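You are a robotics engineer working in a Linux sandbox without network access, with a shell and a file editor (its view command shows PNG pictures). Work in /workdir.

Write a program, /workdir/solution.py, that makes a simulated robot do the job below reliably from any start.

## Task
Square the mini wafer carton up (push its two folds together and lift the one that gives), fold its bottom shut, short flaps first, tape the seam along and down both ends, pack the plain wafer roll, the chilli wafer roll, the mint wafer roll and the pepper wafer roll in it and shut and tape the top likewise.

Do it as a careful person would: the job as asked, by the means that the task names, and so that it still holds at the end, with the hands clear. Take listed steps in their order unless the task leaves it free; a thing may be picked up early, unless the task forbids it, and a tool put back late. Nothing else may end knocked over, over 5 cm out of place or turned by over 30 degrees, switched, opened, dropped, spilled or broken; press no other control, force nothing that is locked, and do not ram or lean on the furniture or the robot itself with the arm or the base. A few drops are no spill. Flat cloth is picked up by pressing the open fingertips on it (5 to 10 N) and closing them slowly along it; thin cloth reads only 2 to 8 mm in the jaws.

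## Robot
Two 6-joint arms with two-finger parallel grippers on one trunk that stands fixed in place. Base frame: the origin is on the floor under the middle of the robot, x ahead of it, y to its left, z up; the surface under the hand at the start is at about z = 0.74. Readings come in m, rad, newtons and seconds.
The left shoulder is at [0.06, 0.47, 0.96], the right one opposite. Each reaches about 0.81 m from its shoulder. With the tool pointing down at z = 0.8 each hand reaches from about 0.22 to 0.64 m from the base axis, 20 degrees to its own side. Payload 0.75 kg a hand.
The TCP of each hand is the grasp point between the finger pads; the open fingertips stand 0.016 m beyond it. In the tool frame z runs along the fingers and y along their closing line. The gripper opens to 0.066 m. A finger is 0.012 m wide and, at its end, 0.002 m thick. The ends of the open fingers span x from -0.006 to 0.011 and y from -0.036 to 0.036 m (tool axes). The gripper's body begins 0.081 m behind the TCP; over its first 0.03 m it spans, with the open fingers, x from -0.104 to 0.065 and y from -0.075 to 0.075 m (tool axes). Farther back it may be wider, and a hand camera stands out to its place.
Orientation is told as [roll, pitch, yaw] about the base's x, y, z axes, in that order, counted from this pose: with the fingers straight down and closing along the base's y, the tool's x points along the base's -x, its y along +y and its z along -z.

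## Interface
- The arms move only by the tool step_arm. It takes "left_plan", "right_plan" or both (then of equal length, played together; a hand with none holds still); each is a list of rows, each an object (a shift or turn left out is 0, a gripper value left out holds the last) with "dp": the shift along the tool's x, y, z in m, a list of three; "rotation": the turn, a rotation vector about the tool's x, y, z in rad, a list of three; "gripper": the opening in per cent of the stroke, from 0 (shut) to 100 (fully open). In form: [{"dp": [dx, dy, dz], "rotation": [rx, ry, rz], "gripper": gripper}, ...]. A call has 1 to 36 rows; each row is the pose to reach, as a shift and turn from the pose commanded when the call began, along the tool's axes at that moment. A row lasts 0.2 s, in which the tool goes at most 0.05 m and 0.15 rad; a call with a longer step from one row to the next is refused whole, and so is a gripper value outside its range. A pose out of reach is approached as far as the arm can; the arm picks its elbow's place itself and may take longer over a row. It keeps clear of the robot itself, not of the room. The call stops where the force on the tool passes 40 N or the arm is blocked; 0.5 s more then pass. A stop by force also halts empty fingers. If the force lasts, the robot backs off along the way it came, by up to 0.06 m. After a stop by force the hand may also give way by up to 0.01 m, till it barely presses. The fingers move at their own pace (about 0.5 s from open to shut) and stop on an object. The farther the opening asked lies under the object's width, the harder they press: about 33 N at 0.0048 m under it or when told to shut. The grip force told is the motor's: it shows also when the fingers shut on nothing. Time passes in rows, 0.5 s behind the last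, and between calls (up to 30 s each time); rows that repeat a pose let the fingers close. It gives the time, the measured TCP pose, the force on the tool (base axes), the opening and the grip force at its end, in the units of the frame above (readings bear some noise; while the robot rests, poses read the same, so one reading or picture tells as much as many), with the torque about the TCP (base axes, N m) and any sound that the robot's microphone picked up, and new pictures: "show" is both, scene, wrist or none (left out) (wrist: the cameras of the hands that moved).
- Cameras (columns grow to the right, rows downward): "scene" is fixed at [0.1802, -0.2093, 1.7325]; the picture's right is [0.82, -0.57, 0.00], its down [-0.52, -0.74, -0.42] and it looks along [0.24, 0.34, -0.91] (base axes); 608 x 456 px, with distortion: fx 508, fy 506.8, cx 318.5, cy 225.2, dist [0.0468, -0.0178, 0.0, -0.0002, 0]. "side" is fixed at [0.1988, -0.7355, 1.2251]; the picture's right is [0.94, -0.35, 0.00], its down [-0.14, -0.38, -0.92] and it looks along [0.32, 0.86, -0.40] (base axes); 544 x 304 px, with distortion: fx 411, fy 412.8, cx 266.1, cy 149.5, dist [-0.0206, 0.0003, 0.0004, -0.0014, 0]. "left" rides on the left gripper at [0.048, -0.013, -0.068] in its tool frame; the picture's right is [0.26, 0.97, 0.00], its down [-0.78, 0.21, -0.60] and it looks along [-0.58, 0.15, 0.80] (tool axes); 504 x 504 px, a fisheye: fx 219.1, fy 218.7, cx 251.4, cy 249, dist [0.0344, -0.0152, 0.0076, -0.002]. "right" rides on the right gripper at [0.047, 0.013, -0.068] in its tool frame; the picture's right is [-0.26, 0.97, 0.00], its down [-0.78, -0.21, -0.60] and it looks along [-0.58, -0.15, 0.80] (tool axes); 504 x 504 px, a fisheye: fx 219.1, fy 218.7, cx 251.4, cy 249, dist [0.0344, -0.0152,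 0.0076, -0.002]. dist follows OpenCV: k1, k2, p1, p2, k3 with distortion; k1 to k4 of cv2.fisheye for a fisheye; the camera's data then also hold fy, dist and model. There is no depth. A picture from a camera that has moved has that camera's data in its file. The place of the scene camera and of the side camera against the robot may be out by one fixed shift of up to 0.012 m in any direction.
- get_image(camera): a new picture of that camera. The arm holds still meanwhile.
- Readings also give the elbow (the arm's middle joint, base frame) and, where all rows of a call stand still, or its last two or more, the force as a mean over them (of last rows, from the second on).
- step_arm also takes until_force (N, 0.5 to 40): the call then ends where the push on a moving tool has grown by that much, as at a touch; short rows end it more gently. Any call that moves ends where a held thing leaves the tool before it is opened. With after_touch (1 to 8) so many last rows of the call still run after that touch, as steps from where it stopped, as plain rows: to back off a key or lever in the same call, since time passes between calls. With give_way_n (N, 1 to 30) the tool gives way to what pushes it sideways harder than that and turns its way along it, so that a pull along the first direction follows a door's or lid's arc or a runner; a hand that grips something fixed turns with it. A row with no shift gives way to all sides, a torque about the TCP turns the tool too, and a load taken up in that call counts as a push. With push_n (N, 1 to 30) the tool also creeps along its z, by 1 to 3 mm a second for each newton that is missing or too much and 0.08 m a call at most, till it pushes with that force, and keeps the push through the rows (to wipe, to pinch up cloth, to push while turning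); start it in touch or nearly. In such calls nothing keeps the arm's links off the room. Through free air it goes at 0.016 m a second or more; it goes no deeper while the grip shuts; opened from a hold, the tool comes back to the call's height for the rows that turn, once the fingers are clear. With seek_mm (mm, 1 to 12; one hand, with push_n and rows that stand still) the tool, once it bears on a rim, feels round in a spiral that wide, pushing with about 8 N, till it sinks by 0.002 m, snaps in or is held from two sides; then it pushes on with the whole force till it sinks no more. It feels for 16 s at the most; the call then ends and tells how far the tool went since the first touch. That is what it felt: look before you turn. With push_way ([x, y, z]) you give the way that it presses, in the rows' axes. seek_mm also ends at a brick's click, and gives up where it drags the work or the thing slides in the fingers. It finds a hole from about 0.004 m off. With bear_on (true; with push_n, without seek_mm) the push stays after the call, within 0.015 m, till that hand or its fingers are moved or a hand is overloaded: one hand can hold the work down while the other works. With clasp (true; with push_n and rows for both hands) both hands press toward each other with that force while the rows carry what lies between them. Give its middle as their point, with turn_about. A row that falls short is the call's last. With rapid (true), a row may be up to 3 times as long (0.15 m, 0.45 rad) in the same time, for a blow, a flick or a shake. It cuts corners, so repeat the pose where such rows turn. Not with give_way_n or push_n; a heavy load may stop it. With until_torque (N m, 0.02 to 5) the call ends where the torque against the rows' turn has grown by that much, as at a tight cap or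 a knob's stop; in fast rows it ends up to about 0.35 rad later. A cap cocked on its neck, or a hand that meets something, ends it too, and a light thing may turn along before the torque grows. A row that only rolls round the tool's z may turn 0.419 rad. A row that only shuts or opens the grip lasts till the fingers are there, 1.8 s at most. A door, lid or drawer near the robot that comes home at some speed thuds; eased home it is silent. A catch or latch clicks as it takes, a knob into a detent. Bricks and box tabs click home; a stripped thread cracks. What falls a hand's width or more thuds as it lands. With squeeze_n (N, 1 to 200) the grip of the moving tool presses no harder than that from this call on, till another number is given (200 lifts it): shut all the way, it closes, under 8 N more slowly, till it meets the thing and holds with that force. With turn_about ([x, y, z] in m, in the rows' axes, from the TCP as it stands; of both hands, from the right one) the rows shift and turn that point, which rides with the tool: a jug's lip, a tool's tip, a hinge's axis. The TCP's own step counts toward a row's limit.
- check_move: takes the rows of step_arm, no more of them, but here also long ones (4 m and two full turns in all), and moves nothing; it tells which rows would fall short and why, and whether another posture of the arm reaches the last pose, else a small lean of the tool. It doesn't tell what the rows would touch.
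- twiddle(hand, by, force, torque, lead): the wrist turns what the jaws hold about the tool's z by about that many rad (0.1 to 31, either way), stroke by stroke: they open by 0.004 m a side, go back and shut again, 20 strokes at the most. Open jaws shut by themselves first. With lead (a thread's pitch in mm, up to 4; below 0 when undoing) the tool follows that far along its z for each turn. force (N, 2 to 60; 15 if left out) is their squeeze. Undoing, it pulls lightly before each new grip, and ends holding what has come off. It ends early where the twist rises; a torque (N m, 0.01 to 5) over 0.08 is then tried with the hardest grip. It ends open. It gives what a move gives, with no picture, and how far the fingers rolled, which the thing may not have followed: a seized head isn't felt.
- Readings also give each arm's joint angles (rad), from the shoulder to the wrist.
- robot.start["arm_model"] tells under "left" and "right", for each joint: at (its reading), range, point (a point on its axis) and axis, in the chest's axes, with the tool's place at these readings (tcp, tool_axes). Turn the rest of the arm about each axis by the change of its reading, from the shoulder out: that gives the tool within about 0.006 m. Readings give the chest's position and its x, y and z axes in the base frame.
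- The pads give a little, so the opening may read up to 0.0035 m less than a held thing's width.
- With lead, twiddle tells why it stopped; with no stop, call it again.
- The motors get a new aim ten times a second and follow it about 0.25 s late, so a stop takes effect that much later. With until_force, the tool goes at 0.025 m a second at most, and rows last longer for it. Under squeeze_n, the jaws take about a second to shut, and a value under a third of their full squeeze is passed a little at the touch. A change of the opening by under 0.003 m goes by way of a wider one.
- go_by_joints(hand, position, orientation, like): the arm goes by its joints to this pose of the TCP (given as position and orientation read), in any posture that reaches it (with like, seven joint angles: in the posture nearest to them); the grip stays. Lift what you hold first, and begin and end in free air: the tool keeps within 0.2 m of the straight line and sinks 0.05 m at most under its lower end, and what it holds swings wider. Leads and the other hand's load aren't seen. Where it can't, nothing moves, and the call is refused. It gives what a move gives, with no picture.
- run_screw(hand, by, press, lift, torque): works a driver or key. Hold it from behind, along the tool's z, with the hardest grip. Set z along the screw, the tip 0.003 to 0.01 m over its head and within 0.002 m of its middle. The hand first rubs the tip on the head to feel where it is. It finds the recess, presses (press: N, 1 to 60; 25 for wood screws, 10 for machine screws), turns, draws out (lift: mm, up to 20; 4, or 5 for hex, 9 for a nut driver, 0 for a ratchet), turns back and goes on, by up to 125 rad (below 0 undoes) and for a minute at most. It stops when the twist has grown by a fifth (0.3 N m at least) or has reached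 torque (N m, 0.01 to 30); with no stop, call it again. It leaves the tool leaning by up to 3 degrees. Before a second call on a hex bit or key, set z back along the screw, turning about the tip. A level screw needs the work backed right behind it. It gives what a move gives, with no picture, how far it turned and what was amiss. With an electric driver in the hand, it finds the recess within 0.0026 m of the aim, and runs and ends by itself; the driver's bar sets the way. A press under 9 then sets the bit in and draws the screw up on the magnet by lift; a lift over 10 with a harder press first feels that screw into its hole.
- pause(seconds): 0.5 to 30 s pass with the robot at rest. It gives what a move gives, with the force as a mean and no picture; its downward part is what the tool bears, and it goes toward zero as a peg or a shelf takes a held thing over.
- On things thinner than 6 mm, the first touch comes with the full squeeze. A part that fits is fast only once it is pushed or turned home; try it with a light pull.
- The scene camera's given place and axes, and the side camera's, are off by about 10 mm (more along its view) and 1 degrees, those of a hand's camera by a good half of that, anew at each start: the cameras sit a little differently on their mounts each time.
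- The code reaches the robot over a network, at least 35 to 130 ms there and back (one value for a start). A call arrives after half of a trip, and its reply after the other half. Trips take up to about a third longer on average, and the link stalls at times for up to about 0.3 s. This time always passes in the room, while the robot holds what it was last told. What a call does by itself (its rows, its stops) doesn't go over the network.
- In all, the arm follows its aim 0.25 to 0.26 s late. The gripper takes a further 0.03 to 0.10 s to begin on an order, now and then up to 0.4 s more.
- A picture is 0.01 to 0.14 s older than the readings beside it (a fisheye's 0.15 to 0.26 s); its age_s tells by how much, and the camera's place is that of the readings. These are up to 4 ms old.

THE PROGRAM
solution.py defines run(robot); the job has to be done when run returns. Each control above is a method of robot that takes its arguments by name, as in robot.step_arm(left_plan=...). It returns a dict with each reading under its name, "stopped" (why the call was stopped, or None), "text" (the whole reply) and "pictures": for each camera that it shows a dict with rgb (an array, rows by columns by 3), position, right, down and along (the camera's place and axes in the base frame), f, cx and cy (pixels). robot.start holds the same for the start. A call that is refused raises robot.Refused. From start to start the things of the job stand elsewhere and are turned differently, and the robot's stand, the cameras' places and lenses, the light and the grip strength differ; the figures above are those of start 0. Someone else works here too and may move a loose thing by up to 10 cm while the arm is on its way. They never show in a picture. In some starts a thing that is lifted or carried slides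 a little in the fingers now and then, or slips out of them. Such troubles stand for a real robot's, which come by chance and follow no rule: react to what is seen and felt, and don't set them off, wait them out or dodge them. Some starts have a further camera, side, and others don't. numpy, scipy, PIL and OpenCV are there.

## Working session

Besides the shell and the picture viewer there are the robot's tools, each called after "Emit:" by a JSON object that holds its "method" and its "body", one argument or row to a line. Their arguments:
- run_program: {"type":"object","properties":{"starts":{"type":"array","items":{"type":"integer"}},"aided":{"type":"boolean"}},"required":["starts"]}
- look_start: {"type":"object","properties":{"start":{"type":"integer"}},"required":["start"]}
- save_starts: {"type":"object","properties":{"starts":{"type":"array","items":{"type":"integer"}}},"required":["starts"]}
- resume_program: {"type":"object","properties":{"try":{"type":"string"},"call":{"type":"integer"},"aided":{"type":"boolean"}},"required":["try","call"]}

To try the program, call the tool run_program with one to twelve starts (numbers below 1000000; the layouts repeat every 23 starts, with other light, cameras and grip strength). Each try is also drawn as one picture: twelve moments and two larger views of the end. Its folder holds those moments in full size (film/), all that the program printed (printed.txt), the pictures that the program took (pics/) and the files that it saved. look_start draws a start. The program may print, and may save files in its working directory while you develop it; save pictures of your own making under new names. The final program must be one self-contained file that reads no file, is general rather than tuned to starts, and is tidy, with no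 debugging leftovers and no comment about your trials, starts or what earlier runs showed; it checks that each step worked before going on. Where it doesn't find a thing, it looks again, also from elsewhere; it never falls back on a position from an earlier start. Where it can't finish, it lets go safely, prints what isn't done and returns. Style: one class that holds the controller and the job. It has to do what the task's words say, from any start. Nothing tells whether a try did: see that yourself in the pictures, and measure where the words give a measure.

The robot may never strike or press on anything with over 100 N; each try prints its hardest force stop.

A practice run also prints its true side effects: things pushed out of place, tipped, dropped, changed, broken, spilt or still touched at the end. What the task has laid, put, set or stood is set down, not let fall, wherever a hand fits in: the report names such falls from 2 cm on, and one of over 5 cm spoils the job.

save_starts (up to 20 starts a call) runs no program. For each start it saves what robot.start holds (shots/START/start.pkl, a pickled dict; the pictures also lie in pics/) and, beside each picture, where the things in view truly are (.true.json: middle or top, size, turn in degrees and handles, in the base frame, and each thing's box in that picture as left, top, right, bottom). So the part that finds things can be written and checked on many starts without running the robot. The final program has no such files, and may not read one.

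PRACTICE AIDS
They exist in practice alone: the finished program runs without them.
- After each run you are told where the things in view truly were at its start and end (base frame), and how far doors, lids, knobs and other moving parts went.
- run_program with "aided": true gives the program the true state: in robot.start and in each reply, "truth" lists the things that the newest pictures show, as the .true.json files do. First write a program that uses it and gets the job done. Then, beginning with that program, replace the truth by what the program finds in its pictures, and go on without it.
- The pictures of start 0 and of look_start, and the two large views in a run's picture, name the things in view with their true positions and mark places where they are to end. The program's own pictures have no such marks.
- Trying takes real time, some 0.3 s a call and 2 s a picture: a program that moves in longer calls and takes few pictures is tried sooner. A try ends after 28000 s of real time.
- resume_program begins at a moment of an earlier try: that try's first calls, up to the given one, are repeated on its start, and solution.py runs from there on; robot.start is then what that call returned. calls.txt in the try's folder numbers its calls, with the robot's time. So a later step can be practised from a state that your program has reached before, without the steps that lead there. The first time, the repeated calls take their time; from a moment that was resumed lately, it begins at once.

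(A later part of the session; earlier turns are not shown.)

```bash
cd /workdir; ls; ls dev; ls runs | tail -5; cat dev/lib.py
```

```text
__pycache__
dev
pics
runs
shots
solution.py
start0
tmp
an1.py
an2.py
cam.py
e1.py
e2.py
geo.py
lib.py
m.py
mk.py
mk.sh
ov.py
040_start15
041_start15
042_start15
043_start15
044_start15
import math, time, json, pickle, os
import numpy as np, cv2
from scipy.spatial.transform import Rotation as Rot, Slerp
np.set_printoptions(precision=4, suppress=True, linewidth=160)
R0 = np.diag([-1.0, 1.0, -1.0])
def rpy(r, p, y): return Rot.from_euler('xyz', [r, p, y]).as_matrix() @ R0
def rpyd(r, p, y): return rpy(*np.radians([r, p, y]))
def to_rpy(R): return Rot.from_matrix(R @ R0.T).as_euler('xyz')
def unit(v): v = np.array(v, float); return v / np.linalg.norm(v)
def frame(z, x=None, y=None):
    z = unit(z)
    if x is not None:
        x = unit(np.array(x, float) - z * np.dot(x, z)); y = np.cross(z, x)
    else:
        y = unit(np.array(y, float) - z * np.dot(y, z)); x = np.cross(y, z)
    return np.column_stack([x, y, z])
def rv(R): return Rot.from_matrix(R).as_rotvec()
def rot(v): return Rot.from_rotvec(np.array(v, float)).as_matrix()
HANDS = ('left', 'right')

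UP, FORE, HANDLEN, BEND = 0.3059, 0.3, 0.1997, 0.1974
QLO = np.array([-3.054, -1.815, 0.035, -3.054, -1.832, -3.054]); QHI = np.array([3.054, 1.221, 3.106, 3.054, 2.199, 3.054])
SH = np.array([0.06, -0.47, 0.96]); MIR = np.diag([1.0, -1.0, 1.0])
def Rz(a): c, s = math.cos(a), math.sin(a); return np.array([[c, -s, 0], [s, c, 0], [0, 0, 1.0]])
def Ry(a): c, s = math.cos(a), math.sin(a); return np.array([[c, 0, s], [0, 1.0, 0], [-s, 0, c]])
def Rx(a): c, s = math.cos(a), math.sin(a); return np.array([[1.0, 0, 0], [0, c, -s], [0, s, c]])
def fk(h, q, full=False):
    el = SH + Rz(q[0]) @ Ry(q[1] + BEND)[:, 2] * UP
    F = Rz(q[0]) @ Ry(q[1] + q[2]); w = el + F[:, 2] * FORE
    R = F @ Rz(q[3]) @ Ry(q[4]) @ Rz(q[5]); p = w + R[:, 2] * HANDLEN
    if h == 'left': p, R, el, w = MIR @ p, MIR @ R @ MIR, MIR @ el, MIR @ w
    return (p, R, el, w) if full else (p, R)
def ik(h, p, R, near=None, flip=None):
    p = np.array(p, float)
    if h == 'left': p, R = MIR @ p, MIR @ R @ MIR
    w = p - R[:, 2] * HANDLEN - SH; d = np.linalg.norm(w)
    c = (d * d - UP * UP - FORE * FORE) / (2 * UP * FORE)
    if c > 1: return None
    e = math.acos(c); q0 = math.atan2(w[1], w[0])
    a = math.atan2(math.hypot(w[0], w[1]), w[2]) - math.atan2(FORE * math.sin(e), UP + FORE * c)
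    W = (Rz(q0) @ Ry(a + e)).T @ R
    q4 = math.acos(np.clip(W[2, 2], -1, 1)); q3 = math.atan2(W[1, 2], W[0, 2]); q5 = math.atan2(W[2, 1], -W[2, 0])
    wrap = lambda v: (v + math.pi) % (2 * math.pi) - math.pi
    S = [np.array([q0, a - BEND, e + BEND, q3, q4, q5]), np.array([q0, a - BEND, e + BEND, wrap(q3 + math.pi), -q4, wrap(q5 + math.pi)])]
    if near is None: return S[1 if flip else 0]
    for q in S: q[3:] = near[3:] + wrap(q[3:] - near[3:])
    return min(S, key=lambda q: np.abs(q - near).sum())
def margin(q): return -1 if q is None else min((q - QLO).min(), (QHI - q).min())
def jac(h, q):
    p, R = fk(h, q); J = np.zeros((6, 6))
    for j in range(6):
        d = np.zeros(6); d[j] = 1e-5; p2, R2 = fk(h, q + d); J[:3, j] = (p2 - p) / 1e-5; J[3:, j] = rv(R2 @ R.T) / 1e-5
    return J
def lag(q, way):
    g = UP * math.sin(q[1] + BEND) + 0.6 * FORE * math.sin(q[1] + q[2]) + 0.01
    up = np.array([3.2, 1.2 - 14 * g, 3.4, 3, 3.5, 3.3]); dn = np.array([-2.9, -15 - 82 * g, -13.6, -3, -3.7, -3.3])
    return ((up + dn) / 2 + way * (up - dn) / 2) / 1000
KJ=np.array([150,230,220,55,75,10.0])
class X:
    strict = True
    def __init__(s, robot):
        s.r = robot; s.last = robot.start; s.n = 0; s.moved = HANDS
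        s.raw = {h: s.meas(h) for h in HANDS}; s.cmd = dict(s.raw)
        s.ff = {h: np.zeros(3) for h in HANDS}; s.qd = {h: s.q(h) for h in HANDS}; s.way = {h: np.zeros(6) for h in HANDS}
    def save(s): return {k: getattr(s, k) for k in ('raw', 'cmd', 'qd', 'way')}
    def mark(s, name): pickle.dump((s.n, s.save()), open(f'mark_{name}.pkl', 'wb')); print('MARK', name, s.n)
    def meas(s, h): return np.array(s.last[h + '_position']), rpy(*s.last[h + '_orientation'])
    def q(s, h): return np.delete(np.array(s.last[h + '_joint angles']), 2)
    def sync(s, h):
        s.raw[h] = s.meas(h); s.cmd[h] = s.meas(h); s.qd[h] = s.q(h); s.ff[h] = np.zeros(3)
    def rep(s, tag='', hands=None):
        L = s.last; o = f"#{s.n} {tag}" + (f" STOP={L['stopped'][:90]}" if L['stopped'] else '')
        for h in hands or s.moved:
            p, R = s.meas(h); cp, cR = s.cmd[h]
            f = lambda v, k: ','.join(f'{a:.{k}f}' for a in v)
            o += f" |{h[0]} {f(p*1000,0)} e={f((p-cp)*1000,0)} eR={f(np.degrees(rv(R@cR.T)),0)} F={f(L.get(h+'_mean force', L[h+'_wrist_force']),0)} g={L[h+'_finger_gap']*1000:.1f}/{L[h+'_finger_force']:.0f}"
        extra = [l for l in L['text'].split('\n') if l and not l.startswith(('left_', 'right_', 'chest', 'time', 'left joints', 'right joints', 'stops so far', 'stopped'))]
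        if extra: o += '\n   T: ' + ' | '.join(extra)[:400]
        print(o)
    def log(s, tag):
        L = s.last
        with open('log.jsonl', 'a') as f:
            f.write(json.dumps({'n': s.n, 'tag': tag, 't': L['time'], 'stop': L['stopped'], **{h: {'q': s.q(h).tolist(), 'qd': s.qd[h].tolist(), 'way': s.way[h].tolist(), 'ff': s.ff[h].tolist(), 'raw': [s.raw[h][0].tolist(), s.raw[h][1].tolist()], 'F': L[h + '_wrist_force'], 'M': L[h + '_moment'], 'g': L[h + '_finger_gap'], 'gf': L[h + '_finger_force']} for h in HANDS}}) + '\n')
    def path(s, paths, tag='', fl=None, fr=None, ramp=None, **kw):
        F0 = dict(s.ff); F1 = {h: F0[h] if f is None else np.array(f, float) for h, f in (('left', fl), ('right', fr))}; s.ff = dict(F1)
        n = max(len(v) for v in paths.values()); s.moved = list(paths); rows = []
        st = {h: (s.raw[h], s.cmd[h], s.qd[h], s.way[h], None) for h in paths}
        for k in range(n):
            nx = {}; m = 1
            for h, P in paths.items():
                e = P[min(k, len(P) - 1)]; q0 = st[h][2]; q = ik(h, e[0], e[1], q0)
                if margin(q) < 0 or np.abs(q - q0).max() > 0.7:
                    raise RuntimeError(f'reach {tag} {h} row {k}/{n} p={e[0]} q={q} from {q0}')
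                way = np.clip(st[h][3] + (q - q0) / 0.002, -1, 1); f = F0[h] + (F1[h] - F0[h]) * min(1, (k + 1) / (ramp or n)); raw = fk(h, q + lag(q, way) + (jac(h, q)[:3].T @ f / KJ if f.any() else 0))
                nx[h] = (raw, (np.array(e[0]), e[1]), q, way, e[2] if len(e) > 2 else None)
                m = max(m, math.ceil(np.linalg.norm(raw[0] - st[h][0][0]) / 0.049), math.ceil(np.linalg.norm(rv(raw[1] @ st[h][0][1].T)) / 0.147))
            sub = {h: s.line(st[h][0], nx[h][0], m) for h in paths}
            for j in range(m): rows.append({h: (sub[h][j],) + nx[h][1:] for h in paths})
            st = nx
        for a in range(0, len(rows), 36):
            args = {}; chunk = rows[a:a + 36]
            for h in paths:
                p0, Ra = s.raw[h]; out = []
                for r in chunk:
                    (p, R), g = r[h][0], r[h][4]
                    row = {'dp': [float(v) for v in Ra.T @ (p - p0)], 'rotation': [float(v) for v in rv(Ra.T @ R)]}
                    if g is not None: row['gripper'] = float(g)
                    out.append(row)
                args[h + '_plan'] = out; s.raw[h], s.cmd[h], s.qd[h], s.way[h] = chunk[-1][h][:4]
            s.last = s.r.step_arm(**args, **kw); s.n += 1
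            if s.last['stopped']:
                s.rep(tag)
                for h in paths: s.sync(h)
                s.log(tag)
                return s.last
        s.log(tag)
        if tag: s.rep(tag)
        return s.last
    def line(s, a, b, n):
        w = rv(b[1] @ a[1].T)
        return [(a[0] + (b[0] - a[0]) * k / n, rot(w * k / n) @ a[1]) for k in range(1, n + 1)]
    def go(s, left=None, right=None, v=0.03, w=0.1, gl=None, gr=None, hold=0, tag='', rows=1, **kw):
        T = {}
        for h, t, g in (('left', left, gl), ('right', right, gr)):
            if t is None and g is None: continue
            if t is None: t = (None, None)
            if isinstance(t, tuple): t = [t]
            cur = s.cmd[h]; L = []
            for e in t:
                cur = (cur[0] if e[0] is None else np.array(e[0], float), cur[1] if e[1] is None else e[1]); L.append(cur)
            T[h] = L
        m = max(len(L) for L in T.values()); P = {h: [] for h in T}; cur = {h: s.cmd[h] for h in T}
        for k in range(m):
            nx = {h: L[min(k, len(L) - 1)] for h, L in T.items()}
            n = max(max(rows, math.ceil(np.linalg.norm(nx[h][0] - cur[h][0]) / v - 1e-6), math.ceil(np.linalg.norm(rv(nx[h][1] @ cur[h][1].T)) / w)) for h in T)
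            for h in T: P[h] += s.line(cur[h], nx[h], n)
            cur = nx
        for h, g in (('left', gl), ('right', gr)):
            if h in P: P[h] = [(p, R, g) for p, R in P[h] + [P[h][-1]] * hold]
        kw.setdefault('ramp', max(1, max(len(v) for v in P.values()) - hold))
        return s.path(P, tag=tag, **kw)
    def by(s, left=None, right=None, **kw):
        return s.go(left=None if left is None else (s.cmd['left'][0] + left, None), right=None if right is None else (s.cmd['right'][0] + right, None), **kw)
    def swing(s, left=None, right=None, gl=None, gr=None, hold=0, tag='', flip=None, **kw):
        Q = {}
        for h, t in (('left', left), ('right', right)):
            if t is None: continue
            b = ik(h, t[0], t[1], flip=flip)
            if margin(b) < 0: raise RuntimeError(f'reach {tag} {h} {b}')
            Q[h] = (s.qd[h], b)
        n = 2
        while True:
            P = {h: [fk(h, a + (b - a) * k / n) for k in range(n + 1)] for h, (a, b) in Q.items()}
            if all(np.linalg.norm(u[0] - v[0]) < 0.045 and np.linalg.norm(rv(u[1].T @ v[1])) < 0.14 for L in P.values() for u, v in zip(L, L[1:])) and max(np.abs(a - b).max() for a, b in Q.values()) / n < 0.25: break
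            n += 1
        G = {'left': gl, 'right': gr}
        return s.path({h: [(p, R, G[h]) for p, R in L[1:] + [L[-1]] * hold] for h, L in P.items()}, tag=tag, **kw)
    def joints(s, h, p, R, tag='', flip=None):
        q = ik(h, p, R, flip=flip); way = np.sign(q - s.q(h)); raw = fk(h, q + lag(q, way))
        s.last = s.r.go_by_joints(hand=h, position=[float(v) for v in raw[0]], orientation=[float(v) for v in to_rpy(raw[1])], like=[float(v) for v in np.insert(q, 2, 0)])
        s.cmd[h] = (np.array(p, float), R); s.raw[h] = raw; s.qd[h] = q; s.way[h] = way; s.n += 1; s.moved = [h]; s.log(tag)
        if tag: s.rep(tag)
    def pic(s, *cams):
        out = {}
        for c in cams:
            r = s.r.get_image(camera=c); s.n += 1; out[c] = r['pictures'][c]; s.img = r
        return out
    def truth(s, tag='', cams=('scene', 'side'), show=('C',)):
        T = {}
        for c in cams:
            r = s.r.get_image(camera=c); s.n += 1
            L = r.get('truth', []); L = L['things'] if isinstance(L, dict) else L
            for t in L: T[t['name'].replace('mini wafer carton', 'C')] = t
        s.T = T
        a = lambda n: f"{T[n]['now']:g}" if n in T else '?'
        o = f"#{s.n} {tag} walls r/b/l " + '/'.join(a(f'C {w} wall') for w in ('right', 'back', 'left'))
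        for e in ('bottom', 'top'): o += f" {e} f/b/l/r " + '/'.join(a(f'C {w} {e} flap') for w in ('front', 'back', 'left', 'right'))
        for n in show:
            if n in T: t = T[n]; o += f" | {n} {t.get('centre', t.get('top'))} yaw {t.get('yaw')} tilt {t.get('tilt')}"
        print(o)
        with open('truth.jsonl', 'a') as f: f.write(json.dumps({'n': s.n, 'tag': tag, 'T': T}) + '\n')
        return T

def tipto(tip, R): return (np.array(tip,float) - R[:,2]*0.016, R)
def sd(a): return math.sin(math.radians(a))
def cd(a): return math.cos(math.radians(a))

Z = np.array([0, 0, 1.0]); EX = np.array([1.0, 0, 0]); EY = np.array([0, 1.0, 0])
def resume(x, blob):
    import base64
    n, st = pickle.loads(base64.b64decode(blob)); x.n = n
    for k, v in st.items(): setattr(x, k, v)
def gunpose(P,u,psi,ag=0.04,gam=0):
    u=unit(u); a=-Z*cd(psi)-u*sd(psi); b=-u*cd(psi)+Z*sd(psi); c=np.cross(a,b)
    return np.array(P)-(0.231-ag)*a+0.030*b,frame(-c*cd(gam)+a*sd(gam),y=b)
def guntruth(x,cams=('right',)):
    for c in cams:
        r=x.r.get_image(camera=c); x.n+=1; L=r.get('truth',[]); L=L['things'] if isinstance(L,dict) else L
        for t in L:
            if 'tape' in t['name'] and (c==cams[0] or 'gun' not in t['name']): print('  ',c,*[v for k,v in t.items() if k not in ('box','size')], 'psi', round(-11.2-math.degrees(math.atan2(t['handles'][0][0]-t['centre'][0],t['handles'][0][2]-t['centre'][2])),1) if 'handles' in t else '')
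def tool(t): return frame([0,sd(t),-cd(t)], x=[-1,0,0])
def poke(xc,y,t,g,z=0.74):
    s=np.sign(t); t=abs(t); w=g/2+0.002
    return tipto([xc,y-s*w*cd(t),z+w*sd(t)],tool(s*t))
def boxpose(T):
    c=np.array(T['C']['centre']); b=np.array(T['C back wall']['centre']); yaw=T['C']['yaw']
    return (c+b)/2,yaw
def az(a): return np.array([cd(a), sd(a), 0.0])
def boxc(T, near=150):
    c=np.array(T['C']['centre']); yaw=T['C']['yaw']; ex=az(yaw); n=np.cross(Z,ex)
    ref=T['C inside']['top'] if 'C inside' in T else T['C back wall']['centre']
    if n@(np.array(ref)-c)<0: n=-n
    th=[T[k]['now'] if 'back' not in k else 180-T[k]['now'] for k in ('C right wall','C left wall','C back wall') if k in T]; th=th[0] if th else 90
    C=c+0.074*(cd(th)*ex+sd(th)*n); C[2]=c[2]+0.035 if c[2]>0.82 else c[2]+0.041
    return C,(yaw-near+90)%180-90+near
def endpose(C,a,side,th,tau,rho,g,tip,outer=False):
    e=az(a); w=az(a-90); X=-side*e
    w1=w*cd(tau)+Z*sd(tau); Z1=Z*cd(tau)-w*sd(tau)
    z=X*sd(th)-Z1*cd(th); up=X*cd(th)+Z1*sd(th); o=w1*cd(rho)+up*sd(rho); R=frame(z,x=up*cd(rho)-w1*sd(rho))
    P=C-X*(0.122-tip[0])+w*(0.074-tip[1])+Z*tip[2]
    return tipto(P+o*(g/2+0.001)*(-1 if outer else 1),R)
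def gpath(x,fn,keys,n=3,**kw):
    K=[np.array(k,float) for k in keys]; L=[K[0]]+[a+(b-a)*j/n for a,b in zip(K,K[1:]) for j in range(1,n+1)]+[K[-1]]*kw.pop('hold',1)
    return x.path({h:[fn(h,k) for k in L] for h in kw.pop('hands',HANDS)},**kw)
def rimpose(C,a,side,th,tau,rho,g,s,u,z):
    e=az(a); w=az(a-90); X=-side*e
    w1=w*cd(tau)+Z*sd(tau); Z1=Z*cd(tau)-w*sd(tau)
    d=X*sd(th)-Z1*cd(th); up=X*cd(th)+Z1*sd(th); o=w1*cd(rho)+up*sd(rho); R=frame(d,x=up*cd(rho)-w1*sd(rho))
    P=C-X*(0.122-s)+w*(0.074-u)+Z*(0.002+z)
    return tipto(P+d*0.036+R[:,0]*0.0108+o*(g/2+0.0117),R)
def straddle(C,a,side,flap,tau,g,s=0,u=0.05,z=0,th=67):
    return rimpose(C,a if flap>0 else a+180,side*flap,th,tau,0,g,s,u,z)+(g/0.066*100,)
def gunmeas(x,cam='side',C=None,u=None):
    r=x.r.get_image(camera=cam); x.n+=1; L=r.get('truth',[]); L=L['things'] if isinstance(L,dict) else L
    t=[t for t in L if 'gun' in t['name']][0]; p,R=x.meas('right'); H=np.array(t['handles'][0]); d=np.array(t['centre'])-H
    ex=[q for q in L if 'tape' in q['name'] and 'gun' not in q['name']]
    if ex: print(ex)
    b=-R[:,1]; a=unit(d-0.017*b); tw=0
    if u is not None:
        c=unit(np.cross(d,b)); c*=np.sign(c@np.cross(Z,u)); d=unit(d); n=np.cross(c,d); n*=np.sign(n@b); a=d*cd(10.3)-n*sd(10.3); b2=d*sd(10.3)+n*cd(10.3); tw=math.degrees(math.asin(a@b)); b=b2
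    P=H+0.231*a-0.030*b
    if C is not None: print('   roller s,l,z',np.round(1000*np.array([(P-C)@u,(P-C)@np.cross(Z,u),P[2]-C[2]])),'psi %.0f lat %.0f twist %.1f'%(math.degrees(math.atan2(-a@u,-a[2])),math.degrees(math.asin(a@np.cross(Z,u))),tw),'M',x.last['right_moment'])
    return R.T@(P-p),R.T@np.column_stack([a,b,np.cross(a,b)])
def gunat(G,P,u,psi):
    a=-Z*cd(psi)-u*sd(psi); b=-u*cd(psi)+Z*sd(psi); R=np.column_stack([a,b,np.cross(a,b)])@G[1].T
    return P-R@G[0],R
```

```bash
cd /workdir; cat dev/mk.py; cat dev/e1.py; cat dev/cam.py; cat dev/m.py
```

```text
#!/usr/bin/env python3
"""mk.py exp.py [run call]"""
import sys,json,pickle,base64,glob,subprocess,numpy as np
sys.path.insert(0,'/workdir/dev')
from lib import fk,HANDS
src=open('/workdir/dev/lib.py').read()+open(sys.argv[1]).read()
if len(sys.argv)>2:
    run=glob.glob(f'/workdir/runs/{int(sys.argv[2]):03d}_*')[0]; L=[json.loads(l) for l in open(run+'/log.jsonl')]
    n=int(sys.argv[3]); e=[e for e in L if e['n']<=n][-1]
    st={'ff':{h:np.array(e[h].get('ff',[0,0,0]),float) for h in HANDS},'raw':{h:(np.array(e[h]['raw'][0]),np.array(e[h]['raw'][1])) for h in HANDS},'cmd':{h:fk(h,np.array(e[h]['qd'])) for h in HANDS},'qd':{h:np.array(e[h]['qd']) for h in HANDS},'way':{h:np.array(e[h]['way']) for h in HANDS}}
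    src+="\nBLOB='"+base64.b64encode(pickle.dumps((n,st))).decode()+"'\n"; print(run,n,e['n'],e['tag'],e['stop'])
open('/workdir/solution.py','w').write(src); compile(src,'s','exec'); subprocess.run('date')
import os,io,contextlib,traceback
import lib
class Mock:
    class Refused(Exception): pass
    def __init__(s):
        s.start=pickle.load(open('/workdir/shots/15/start.pkl','rb')); s.T=[]
        if len(sys.argv)>2 and os.path.exists(run+'/truth.jsonl'):
            D={}
            for l in open(run+'/truth.jsonl'):
                e=json.loads(l)
                if e['n']<=n: D.update(e['T'])
            s.T=list(D.values())
        if os.environ.get('T'): exec(os.environ['T'],{'T':{t['name'].replace('mini wafer carton','C'):t for t in s.T}})
    def step_arm(s,**k): return s.start
    go_by_joints=pause=step_arm
    def get_image(s,camera): return {'pictures':s.start['pictures'],'truth':s.T}
os.chdir('/tmp'); ns={}; exec(compile(src,'solution.py','exec'),ns)
try:
    with contextlib.redirect_stdout(io.StringIO()): ns['run'](Mock())
    print('dry run ok')
except Exception as e: print('DRY FAIL',repr(e)[:300], traceback.extract_tb(e.__traceback__)[1].lineno-open('/workdir/dev/lib.py').read().count('\n'))
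def run(robot):
    x = X(robot); resume(x,BLOB); mock=x.r.__class__.__name__=='Mock'
    C,a=np.array([0.401,-0.091,0.8965]),135; u=az(a); r=0.015; W=Z*3.4; w=az(a-90)
    G=(np.array([0.1367,0.0255,0.1513]),np.array([[0.6306,-0.0077,0.776],[-0.0122,-0.9999,0],[0.776,-0.0095,-0.6307]]))
    m=(lambda: G) if mock else lambda: gunmeas(x,'side',C,u)
    g=lambda s,z,psi: gunat(G,C+u*s+Z*z,u,psi)
    e=0.1236
    x.go(right=[g(-e-r-0.03,0.03,-10),g(-e-r-0.015,-0.05,-10)],v=0.015,hold=1,tag='pre'); G=m()
    x.go(right=g(-e-r,-0.05,-10),fr=W+u*4,v=0.005,hold=2,tag='wall'); m()
    x.go(right=g(-e-r,-0.005,-10),v=0.006,tag='up')
    x.go(right=g(-e-r,0.022,-10),fr=W+Z*2,v=0.006)
    x.go(right=g(-e-0.002,0.02,-10),fr=W+u*2,v=0.006,hold=1,tag='in'); m()
    x.go(right=g(-e+0.004,r,-10),fr=W+u*1-Z*4,v=0.004,hold=1,tag='down'); m()
    x.go(right=g(-0.015,r,0),v=0.008,hold=1,tag='top2'); m()
    x.by(left=Z*0.05+u*0.02,fl=[0,0,0],ramp=2)
    RL=frame(-az(80)*sd(50)-Z*cd(50),x=Z); P=C+w*0.058+u*0.0
    x.by(left=[0,0.08,0.03],gl=0)
    x.swing(left=tipto(P+Z*0.05+w*0.03+u*0.03,RL)); x.go(left=tipto(P+Z*0.02,RL)); x.go(left=tipto(P+Z*0.004,RL),v=0.008,fl=[0,0,-10],hold=1,tag='side')
    x.go(right=g(0.05,r,15),v=0.008,hold=1,tag='top3'); m()
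    x.go(right=g(0.115,r,40),v=0.008,w=0.05,hold=1,tag='top4'); m()
    x.go(right=g(e+r+0.008,r,55),fr=W+u*2,v=0.006,w=0.05,hold=1,tag='out'); m()
    x.go(right=g(e+r+0.006,-0.012,58),fr=W-Z*1,v=0.006,hold=1,tag='dn'); m()
    x.go(right=g(e+r,-0.018,58),fr=W-u*4-Z*1,v=0.004,hold=1,tag='wall'); m()
    x.go(right=g(e+r,-0.065,58),v=0.006,hold=1,tag='wall2'); m(); x.truth()
import json,cv2,numpy as np
def load(f):
    c=json.load(open(f[:-4]+'.json')); c['rgb']=cv2.imread(f)[:,:,::-1].copy(); return c
def proj(c,P):
    P=np.asarray(P,float); d=P-np.array(c['position']); X=d@np.array(c['right']);Y=d@np.array(c['down']);Z=d@np.array(c['along']); k=c['dist']
    if c['model']=='fisheye':
        r=np.hypot(X,Y)+1e-12; t=np.arctan2(r,Z); t2=t*t; td=t*(1+t2*(k[0]+t2*(k[1]+t2*(k[2]+t2*k[3])))); td=np.where(t>1.5,9,td); x=X/r*td;y=Y/r*td
    else:
        x=X/Z;y=Y/Z;r2=x*x+y*y; g=1+r2*(k[0]+r2*(k[1]+r2*k[4])); x,y=x*g+2*k[2]*x*y+k[3]*(r2+2*x*x),y*g+k[2]*(r2+2*y*y)+2*k[3]*x*y
    return np.stack([c['f']*x+c['cx'],c['fy']*y+c['cy']],-1)
def ray(c,u,v):
    p=np.array([[[(u-c['cx'])/c['f'],(v-c['cy'])/c['fy']]]],float)
    if c['model']=='fisheye':
        x,y=p[0,0]; td=np.hypot(x,y)+1e-12; t=td;k=c['dist']
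        for _ in range(20): t2=t*t; t=td/(1+t2*(k[0]+t2*(k[1]+t2*(k[2]+t2*k[3]))))
        d=np.array([x/td*np.sin(t),y/td*np.sin(t),np.cos(t)])
    else:
        q=cv2.undistortPoints(p,np.eye(3),np.array(c['dist'],float))[0,0]; d=np.array([q[0],q[1],1]); d/=np.linalg.norm(d)
    return np.column_stack([c['right'],c['down'],c['along']])@d
def hit(c,u,v,z):
    d=ray(c,u,v); o=np.array(c['position']); return o+d*(z-o[2])/d[2]
def rect(c,o,eu,ev,w,h,res):
    U,V=np.meshgrid(np.arange(w),np.arange(h)); P=np.array(o)+U[...,None]*res*np.array(eu)+V[...,None]*res*np.array(ev)
    uv=proj(c,P).astype(np.float32); return cv2.remap(c['rgb'],uv[...,0],uv[...,1],cv2.INTER_CUBIC)
def top(c,x0,x1,y0,y1,z,res,grid=0.02):
    im=rect(c,[x1,y1,z],[0,-1,0],[-1,0,0],int((y1-y0)/res),int((x1-x0)/res),res)[:,:,::-1].copy()
    if grid:
        for x in np.arange(np.ceil(x0/grid)*grid,x1,grid):
            r=min(im.shape[0]-1,int((x1-x)/res)); im[r,::4]=(255,255,0); cv2.putText(im,f'{x:.2f}',(2,r-2),0,0.35,(0,255,255),1)
        for y in np.arange(np.ceil(y0/grid)*grid,y1,grid):
            r=min(im.shape[1]-1,int((y1-y)/res)); im[::4,r]=(255,255,0); cv2.putText(im,f'{y:.2f}',(r+1,10),0,0.35,(0,255,255),1)
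    return im
#!/usr/bin/env python3
"""m.py out cols scale file[:x0,y0,x1,y1] ..."""
import sys,cv2,numpy as np,os
out,cols,sc=sys.argv[1],int(sys.argv[2]),float(sys.argv[3]); ims=[]
for a in sys.argv[4:]:
    f,_,c=a.partition(':'); im=cv2.imread(f)
    if c: x0,y0,x1,y1=map(int,c.split(',')); im=im[y0:y1,x0:x1]
    im=cv2.resize(im,None,fx=sc,fy=sc,interpolation=cv2.INTER_CUBIC if sc>1 else cv2.INTER_AREA)
    cv2.putText(im,os.path.basename(f)[:-4],(4,16),0,0.5,(0,255,255),1); ims.append(im)
h=max(i.shape[0] for i in ims);w=max(i.shape[1] for i in ims); rows=(len(ims)+cols-1)//cols
M=np.zeros((rows*h,cols*w,3),np.uint8)
for k,i in enumerate(ims): M[(k//cols)*h:(k//cols)*h+i.shape[0],(k%cols)*w:(k%cols)*w+i.shape[1]]=i
cv2.imwrite(out,M)
```

```bash
cd /workdir; for r in 019 020 022 024 032; do echo "== $r"; sed -n '/^def run/,/^BLOB/p' runs/${r}_start15/solution.py | grep -v '^BLOB'; done
```

```text
== 019
def run(robot):
    x = X(robot)
    xc=0.365; gl,gr=0.003,0.017
    L=lambda y,z=0.74: poke(xc,y,-24,gl,z); Rr=lambda y,z=0.74: poke(xc,y,25,gr,z)
    x.joints('left',*L(0.175,0.85)); x.joints('right',*Rr(-0.255,0.85))
    x.go(left=L(0.172,0.76), right=Rr(-0.252,0.76), gl=gl/0.066*100, gr=gr/0.066*100, hold=1)
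    x.go(left=L(0.172,0.737), right=Rr(-0.252,0.737), v=0.006, hold=2, tag='down')
    x.go(left=L(0.150,0.739), right=Rr(-0.230,0.739), v=0.005, hold=2, tag='in')
    x.truth(cams=('side',)); x.pic('right','left')
    for F in (10,18,25):
        x.go(left=(None,None),right=(None,None),fl=[0,-F,0],fr=[0,F,0],rows=4,hold=3,tag=f'F{F}'); x.truth(cams=('side',))
    for k in range(2):
        x.by(right=[0,0.002,0.012], v=0.004, hold=2, tag='lift'); T=x.truth(cams=('side',))
== 020
def run(robot):
    x = X(robot); resume(x,BLOB)
    for k in range(3):
        x.by(right=[0,0.001,0.010], v=0.004, hold=2, tag='lift'); T=x.truth(cams=('side',))

== 022
def run(robot):
    x = X(robot); resume(x,BLOB)
    xc=0.365
    def P(th,yo): return np.array([xc,yo-0.24-0.145*cd(th),0.7436+0.145*sd(th)])
    def Rr(th,yo,t=25): p=P(th,yo); return tipto(p-tool(t)[:,1]*0.009,tool(t))
    def dirn(th): return unit([0,0.24+0.145*cd(th),-0.145*sd(th)])
    yo=0.151
    x.go(left=poke(xc,yo,-24,0.0,0.741),right=[Rr(t,yo) for t in (20,30,40,50)],v=0.015,fl=[0,-10,-1],fr=dirn(50)*10,gl=0,tag='50')
    yo=0.06; xc=0.465
    x.go(left=[poke(xc-0.04,0.08,-24,0.0,0.741),poke(xc,yo,-42,0.0,0.741)],right=[Rr(50,0.08),Rr(50,yo)],v=0.015,w=0.07,tag='shift')
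    x.go(right=[Rr(t,yo) for t in (60,70,80,86)],v=0.015,fl=[0,-10,-1],fr=dirn(88)*11,tag='88')
    x.go(right=(None,None),fr=[0,8,-22],rows=3,tag='press')
    x.go(left=[poke(xc,yo+0.03,-42,0,0.76),poke(xc,yo+0.13,-42,0,0.85)],fl=[0,0,0],ramp=1,tag='away')
    x.go(right=[Rr(t,yo) for t in (95,105,115,125,132)],v=0.015,fr=[0,2,-12],hold=1,tag='135')
    x.go(right=[Rr(t,yo) for t in (125,115,105,95,80)],v=0.02,fr=[0,0,0],ramp=1,tag='85')
    x.by(right=[0,-0.06,0.06],tag='off'); T=x.truth(cams=('side','scene'))
    B=np.array(T['C back wall']['centre']); yaw=T['C']['yaw']+90; f=np.array([cd(yaw),sd(yaw),0]); l=np.cross(Z,f)
    RP=frame(f*cd(8)-Z*sd(8),x=-l); G=B-f*0.072
    x.go(right=(G-f*0.09+Z*0.1-l*0.1,None),gr=70)
    x.swing(right=(G-f*0.08+Z*0.012,RP),tag='pre'); x.pic('right')
    x.go(right=(G,RP),v=0.02,tag='in'); x.go(gr=0,hold=2,tag='pinch'); x.truth(cams=('side',))
    x.by(right=[0,0,0.07],tag='up')
    W=np.array([0.38,-0.03,0.74])
    RS=frame(-Z,x=-EY)
    x.go(right=(W+[0.074,0,0.072+0.081+0.03+0.06],Ry(math.radians(-12))@RS),tag='turn'); x.truth(cams=('side',))

== 024
def run(robot):
    x = X(robot); resume(x,BLOB)
    RS=frame(-Z,x=-EY)
    x.joints('right',[0.44,-0.07,0.96],RS); x.joints('left',[0.38,0.2,1.0],tool(-50))
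    x.go(right=([0.44,-0.07,0.922],RS),v=0.015,hold=1,tag='set'); x.go(gr=60,hold=1); x.by(right=[0,0,0.08]); T=x.truth()
    C,yaw=boxpose(T); print(C,yaw)
    def tip(s,al,r=0.05,off=0.006): 
        d=np.array([0,-s*sd(al),cd(al)]); n=np.array([0,s*cd(al),sd(al)])
        return tipto(np.array([C[0],C[1]+s*0.12,0.889])+d*r+n*off,tool(-s*50))
    x.swing(right=([0.38,-0.22,1.02],tool(50)),gr=0)
    x.go(left=tip(1,-25),right=tip(-1,-25),gl=0,tag='pre')
    for a0,a1 in ((0,45),(45,90),(90,115)):
        A=np.linspace(a0,a1,4)
        x.go(left=[tip(1,a) for a in A],right=[tip(-1,a) for a in A],v=0.015,hold=2,tag=f'{a1}'); x.truth(cams=('side',))
    x.pic('scene')
    x.by(left=[0,0.05,0.12],right=[0,-0.05,0.12],tag='off'); x.truth()

== 032
def run(robot):
    x = X(robot); resume(x,BLOB)
    C,a=np.array([0.366,-0.063,0.889]),91
    def f(h,k):
        if h=='left': return rimpose(C+[0.01,0.008,0.005],a,1,54,0,0,0,k[3],0.115,k[5])+(0,)
        return rimpose(C,a,-1,54,*k)+(k[2]/0.066*100,)
    k0=[8,12,0.066,-0.04,0.053,0.07]; k1=[8,12,0.066,-0.005,0.053,0.03]; k2=[8,12,0.066,0,0.053,0]; k3=[25,25,0.062,0,0.053,0]; k4=[37,34,0.045,0,0.053,0]; k5=[39,35,0.03,0,0.053,0]
    x.by(left=[0,0.05,0.03],right=[0,-0.05,0.03])
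    for h in HANDS: x.joints(h,*f(h,k0)[:2])
    gpath(x,f,[k0,k1,k2],n=4)
    gpath(x,f,[k2,k2],fl=[0,0,-10],fr=[0,0,-10],tag='short'); x.truth(cams=('side',))
    gpath(x,f,[k2,k3,k4,k5],n=4,hands=['right'],tag='k5'); x.truth()
    robot.pause(seconds=5); x.n+=1
    gpath(x,f,[k5,k4,k3,k2],n=3,hands=['right'],tag='back'); x.truth(cams=('side',))
    gpath(x,f,[k2,k1,k0],n=3,fr=[0,0,0],ramp=2,hands=['right'],tag='off'); x.truth(cams=('side',))
    e=az(a); w=az(a-90); R=frame(e*sd(30)-Z*cd(30),x=-w)
    def on(sg,b,R,s,r=0.052,off=0.006): return tipto(C+e*s+sg*w*(0.074-r*sd(b)+off*cd(b))+Z*(0.004+r*cd(b)+off*sd(b)),R)
    x.joints('right',*on(1,20,R,-0.03,0.09,0.03)); x.go(right=on(1,20,R,-0.03),gr=0,hold=1)
    x.go(right=[on(1,b,R,-0.03) for b in (35,50)],v=0.01,hold=1,tag='A50'); x.truth(cams=('side',))
    x.go(right=[on(1,b,R,-0.03) for b in (70,95)],v=0.01,fr=[0,0,-12],hold=1,tag='A90'); x.truth()
    gpath(x,f,[k2,k1,k0],n=3,fl=[0,0,0],ramp=2,hands=['left'],tag='off'); x.truth(cams=('side',))
```

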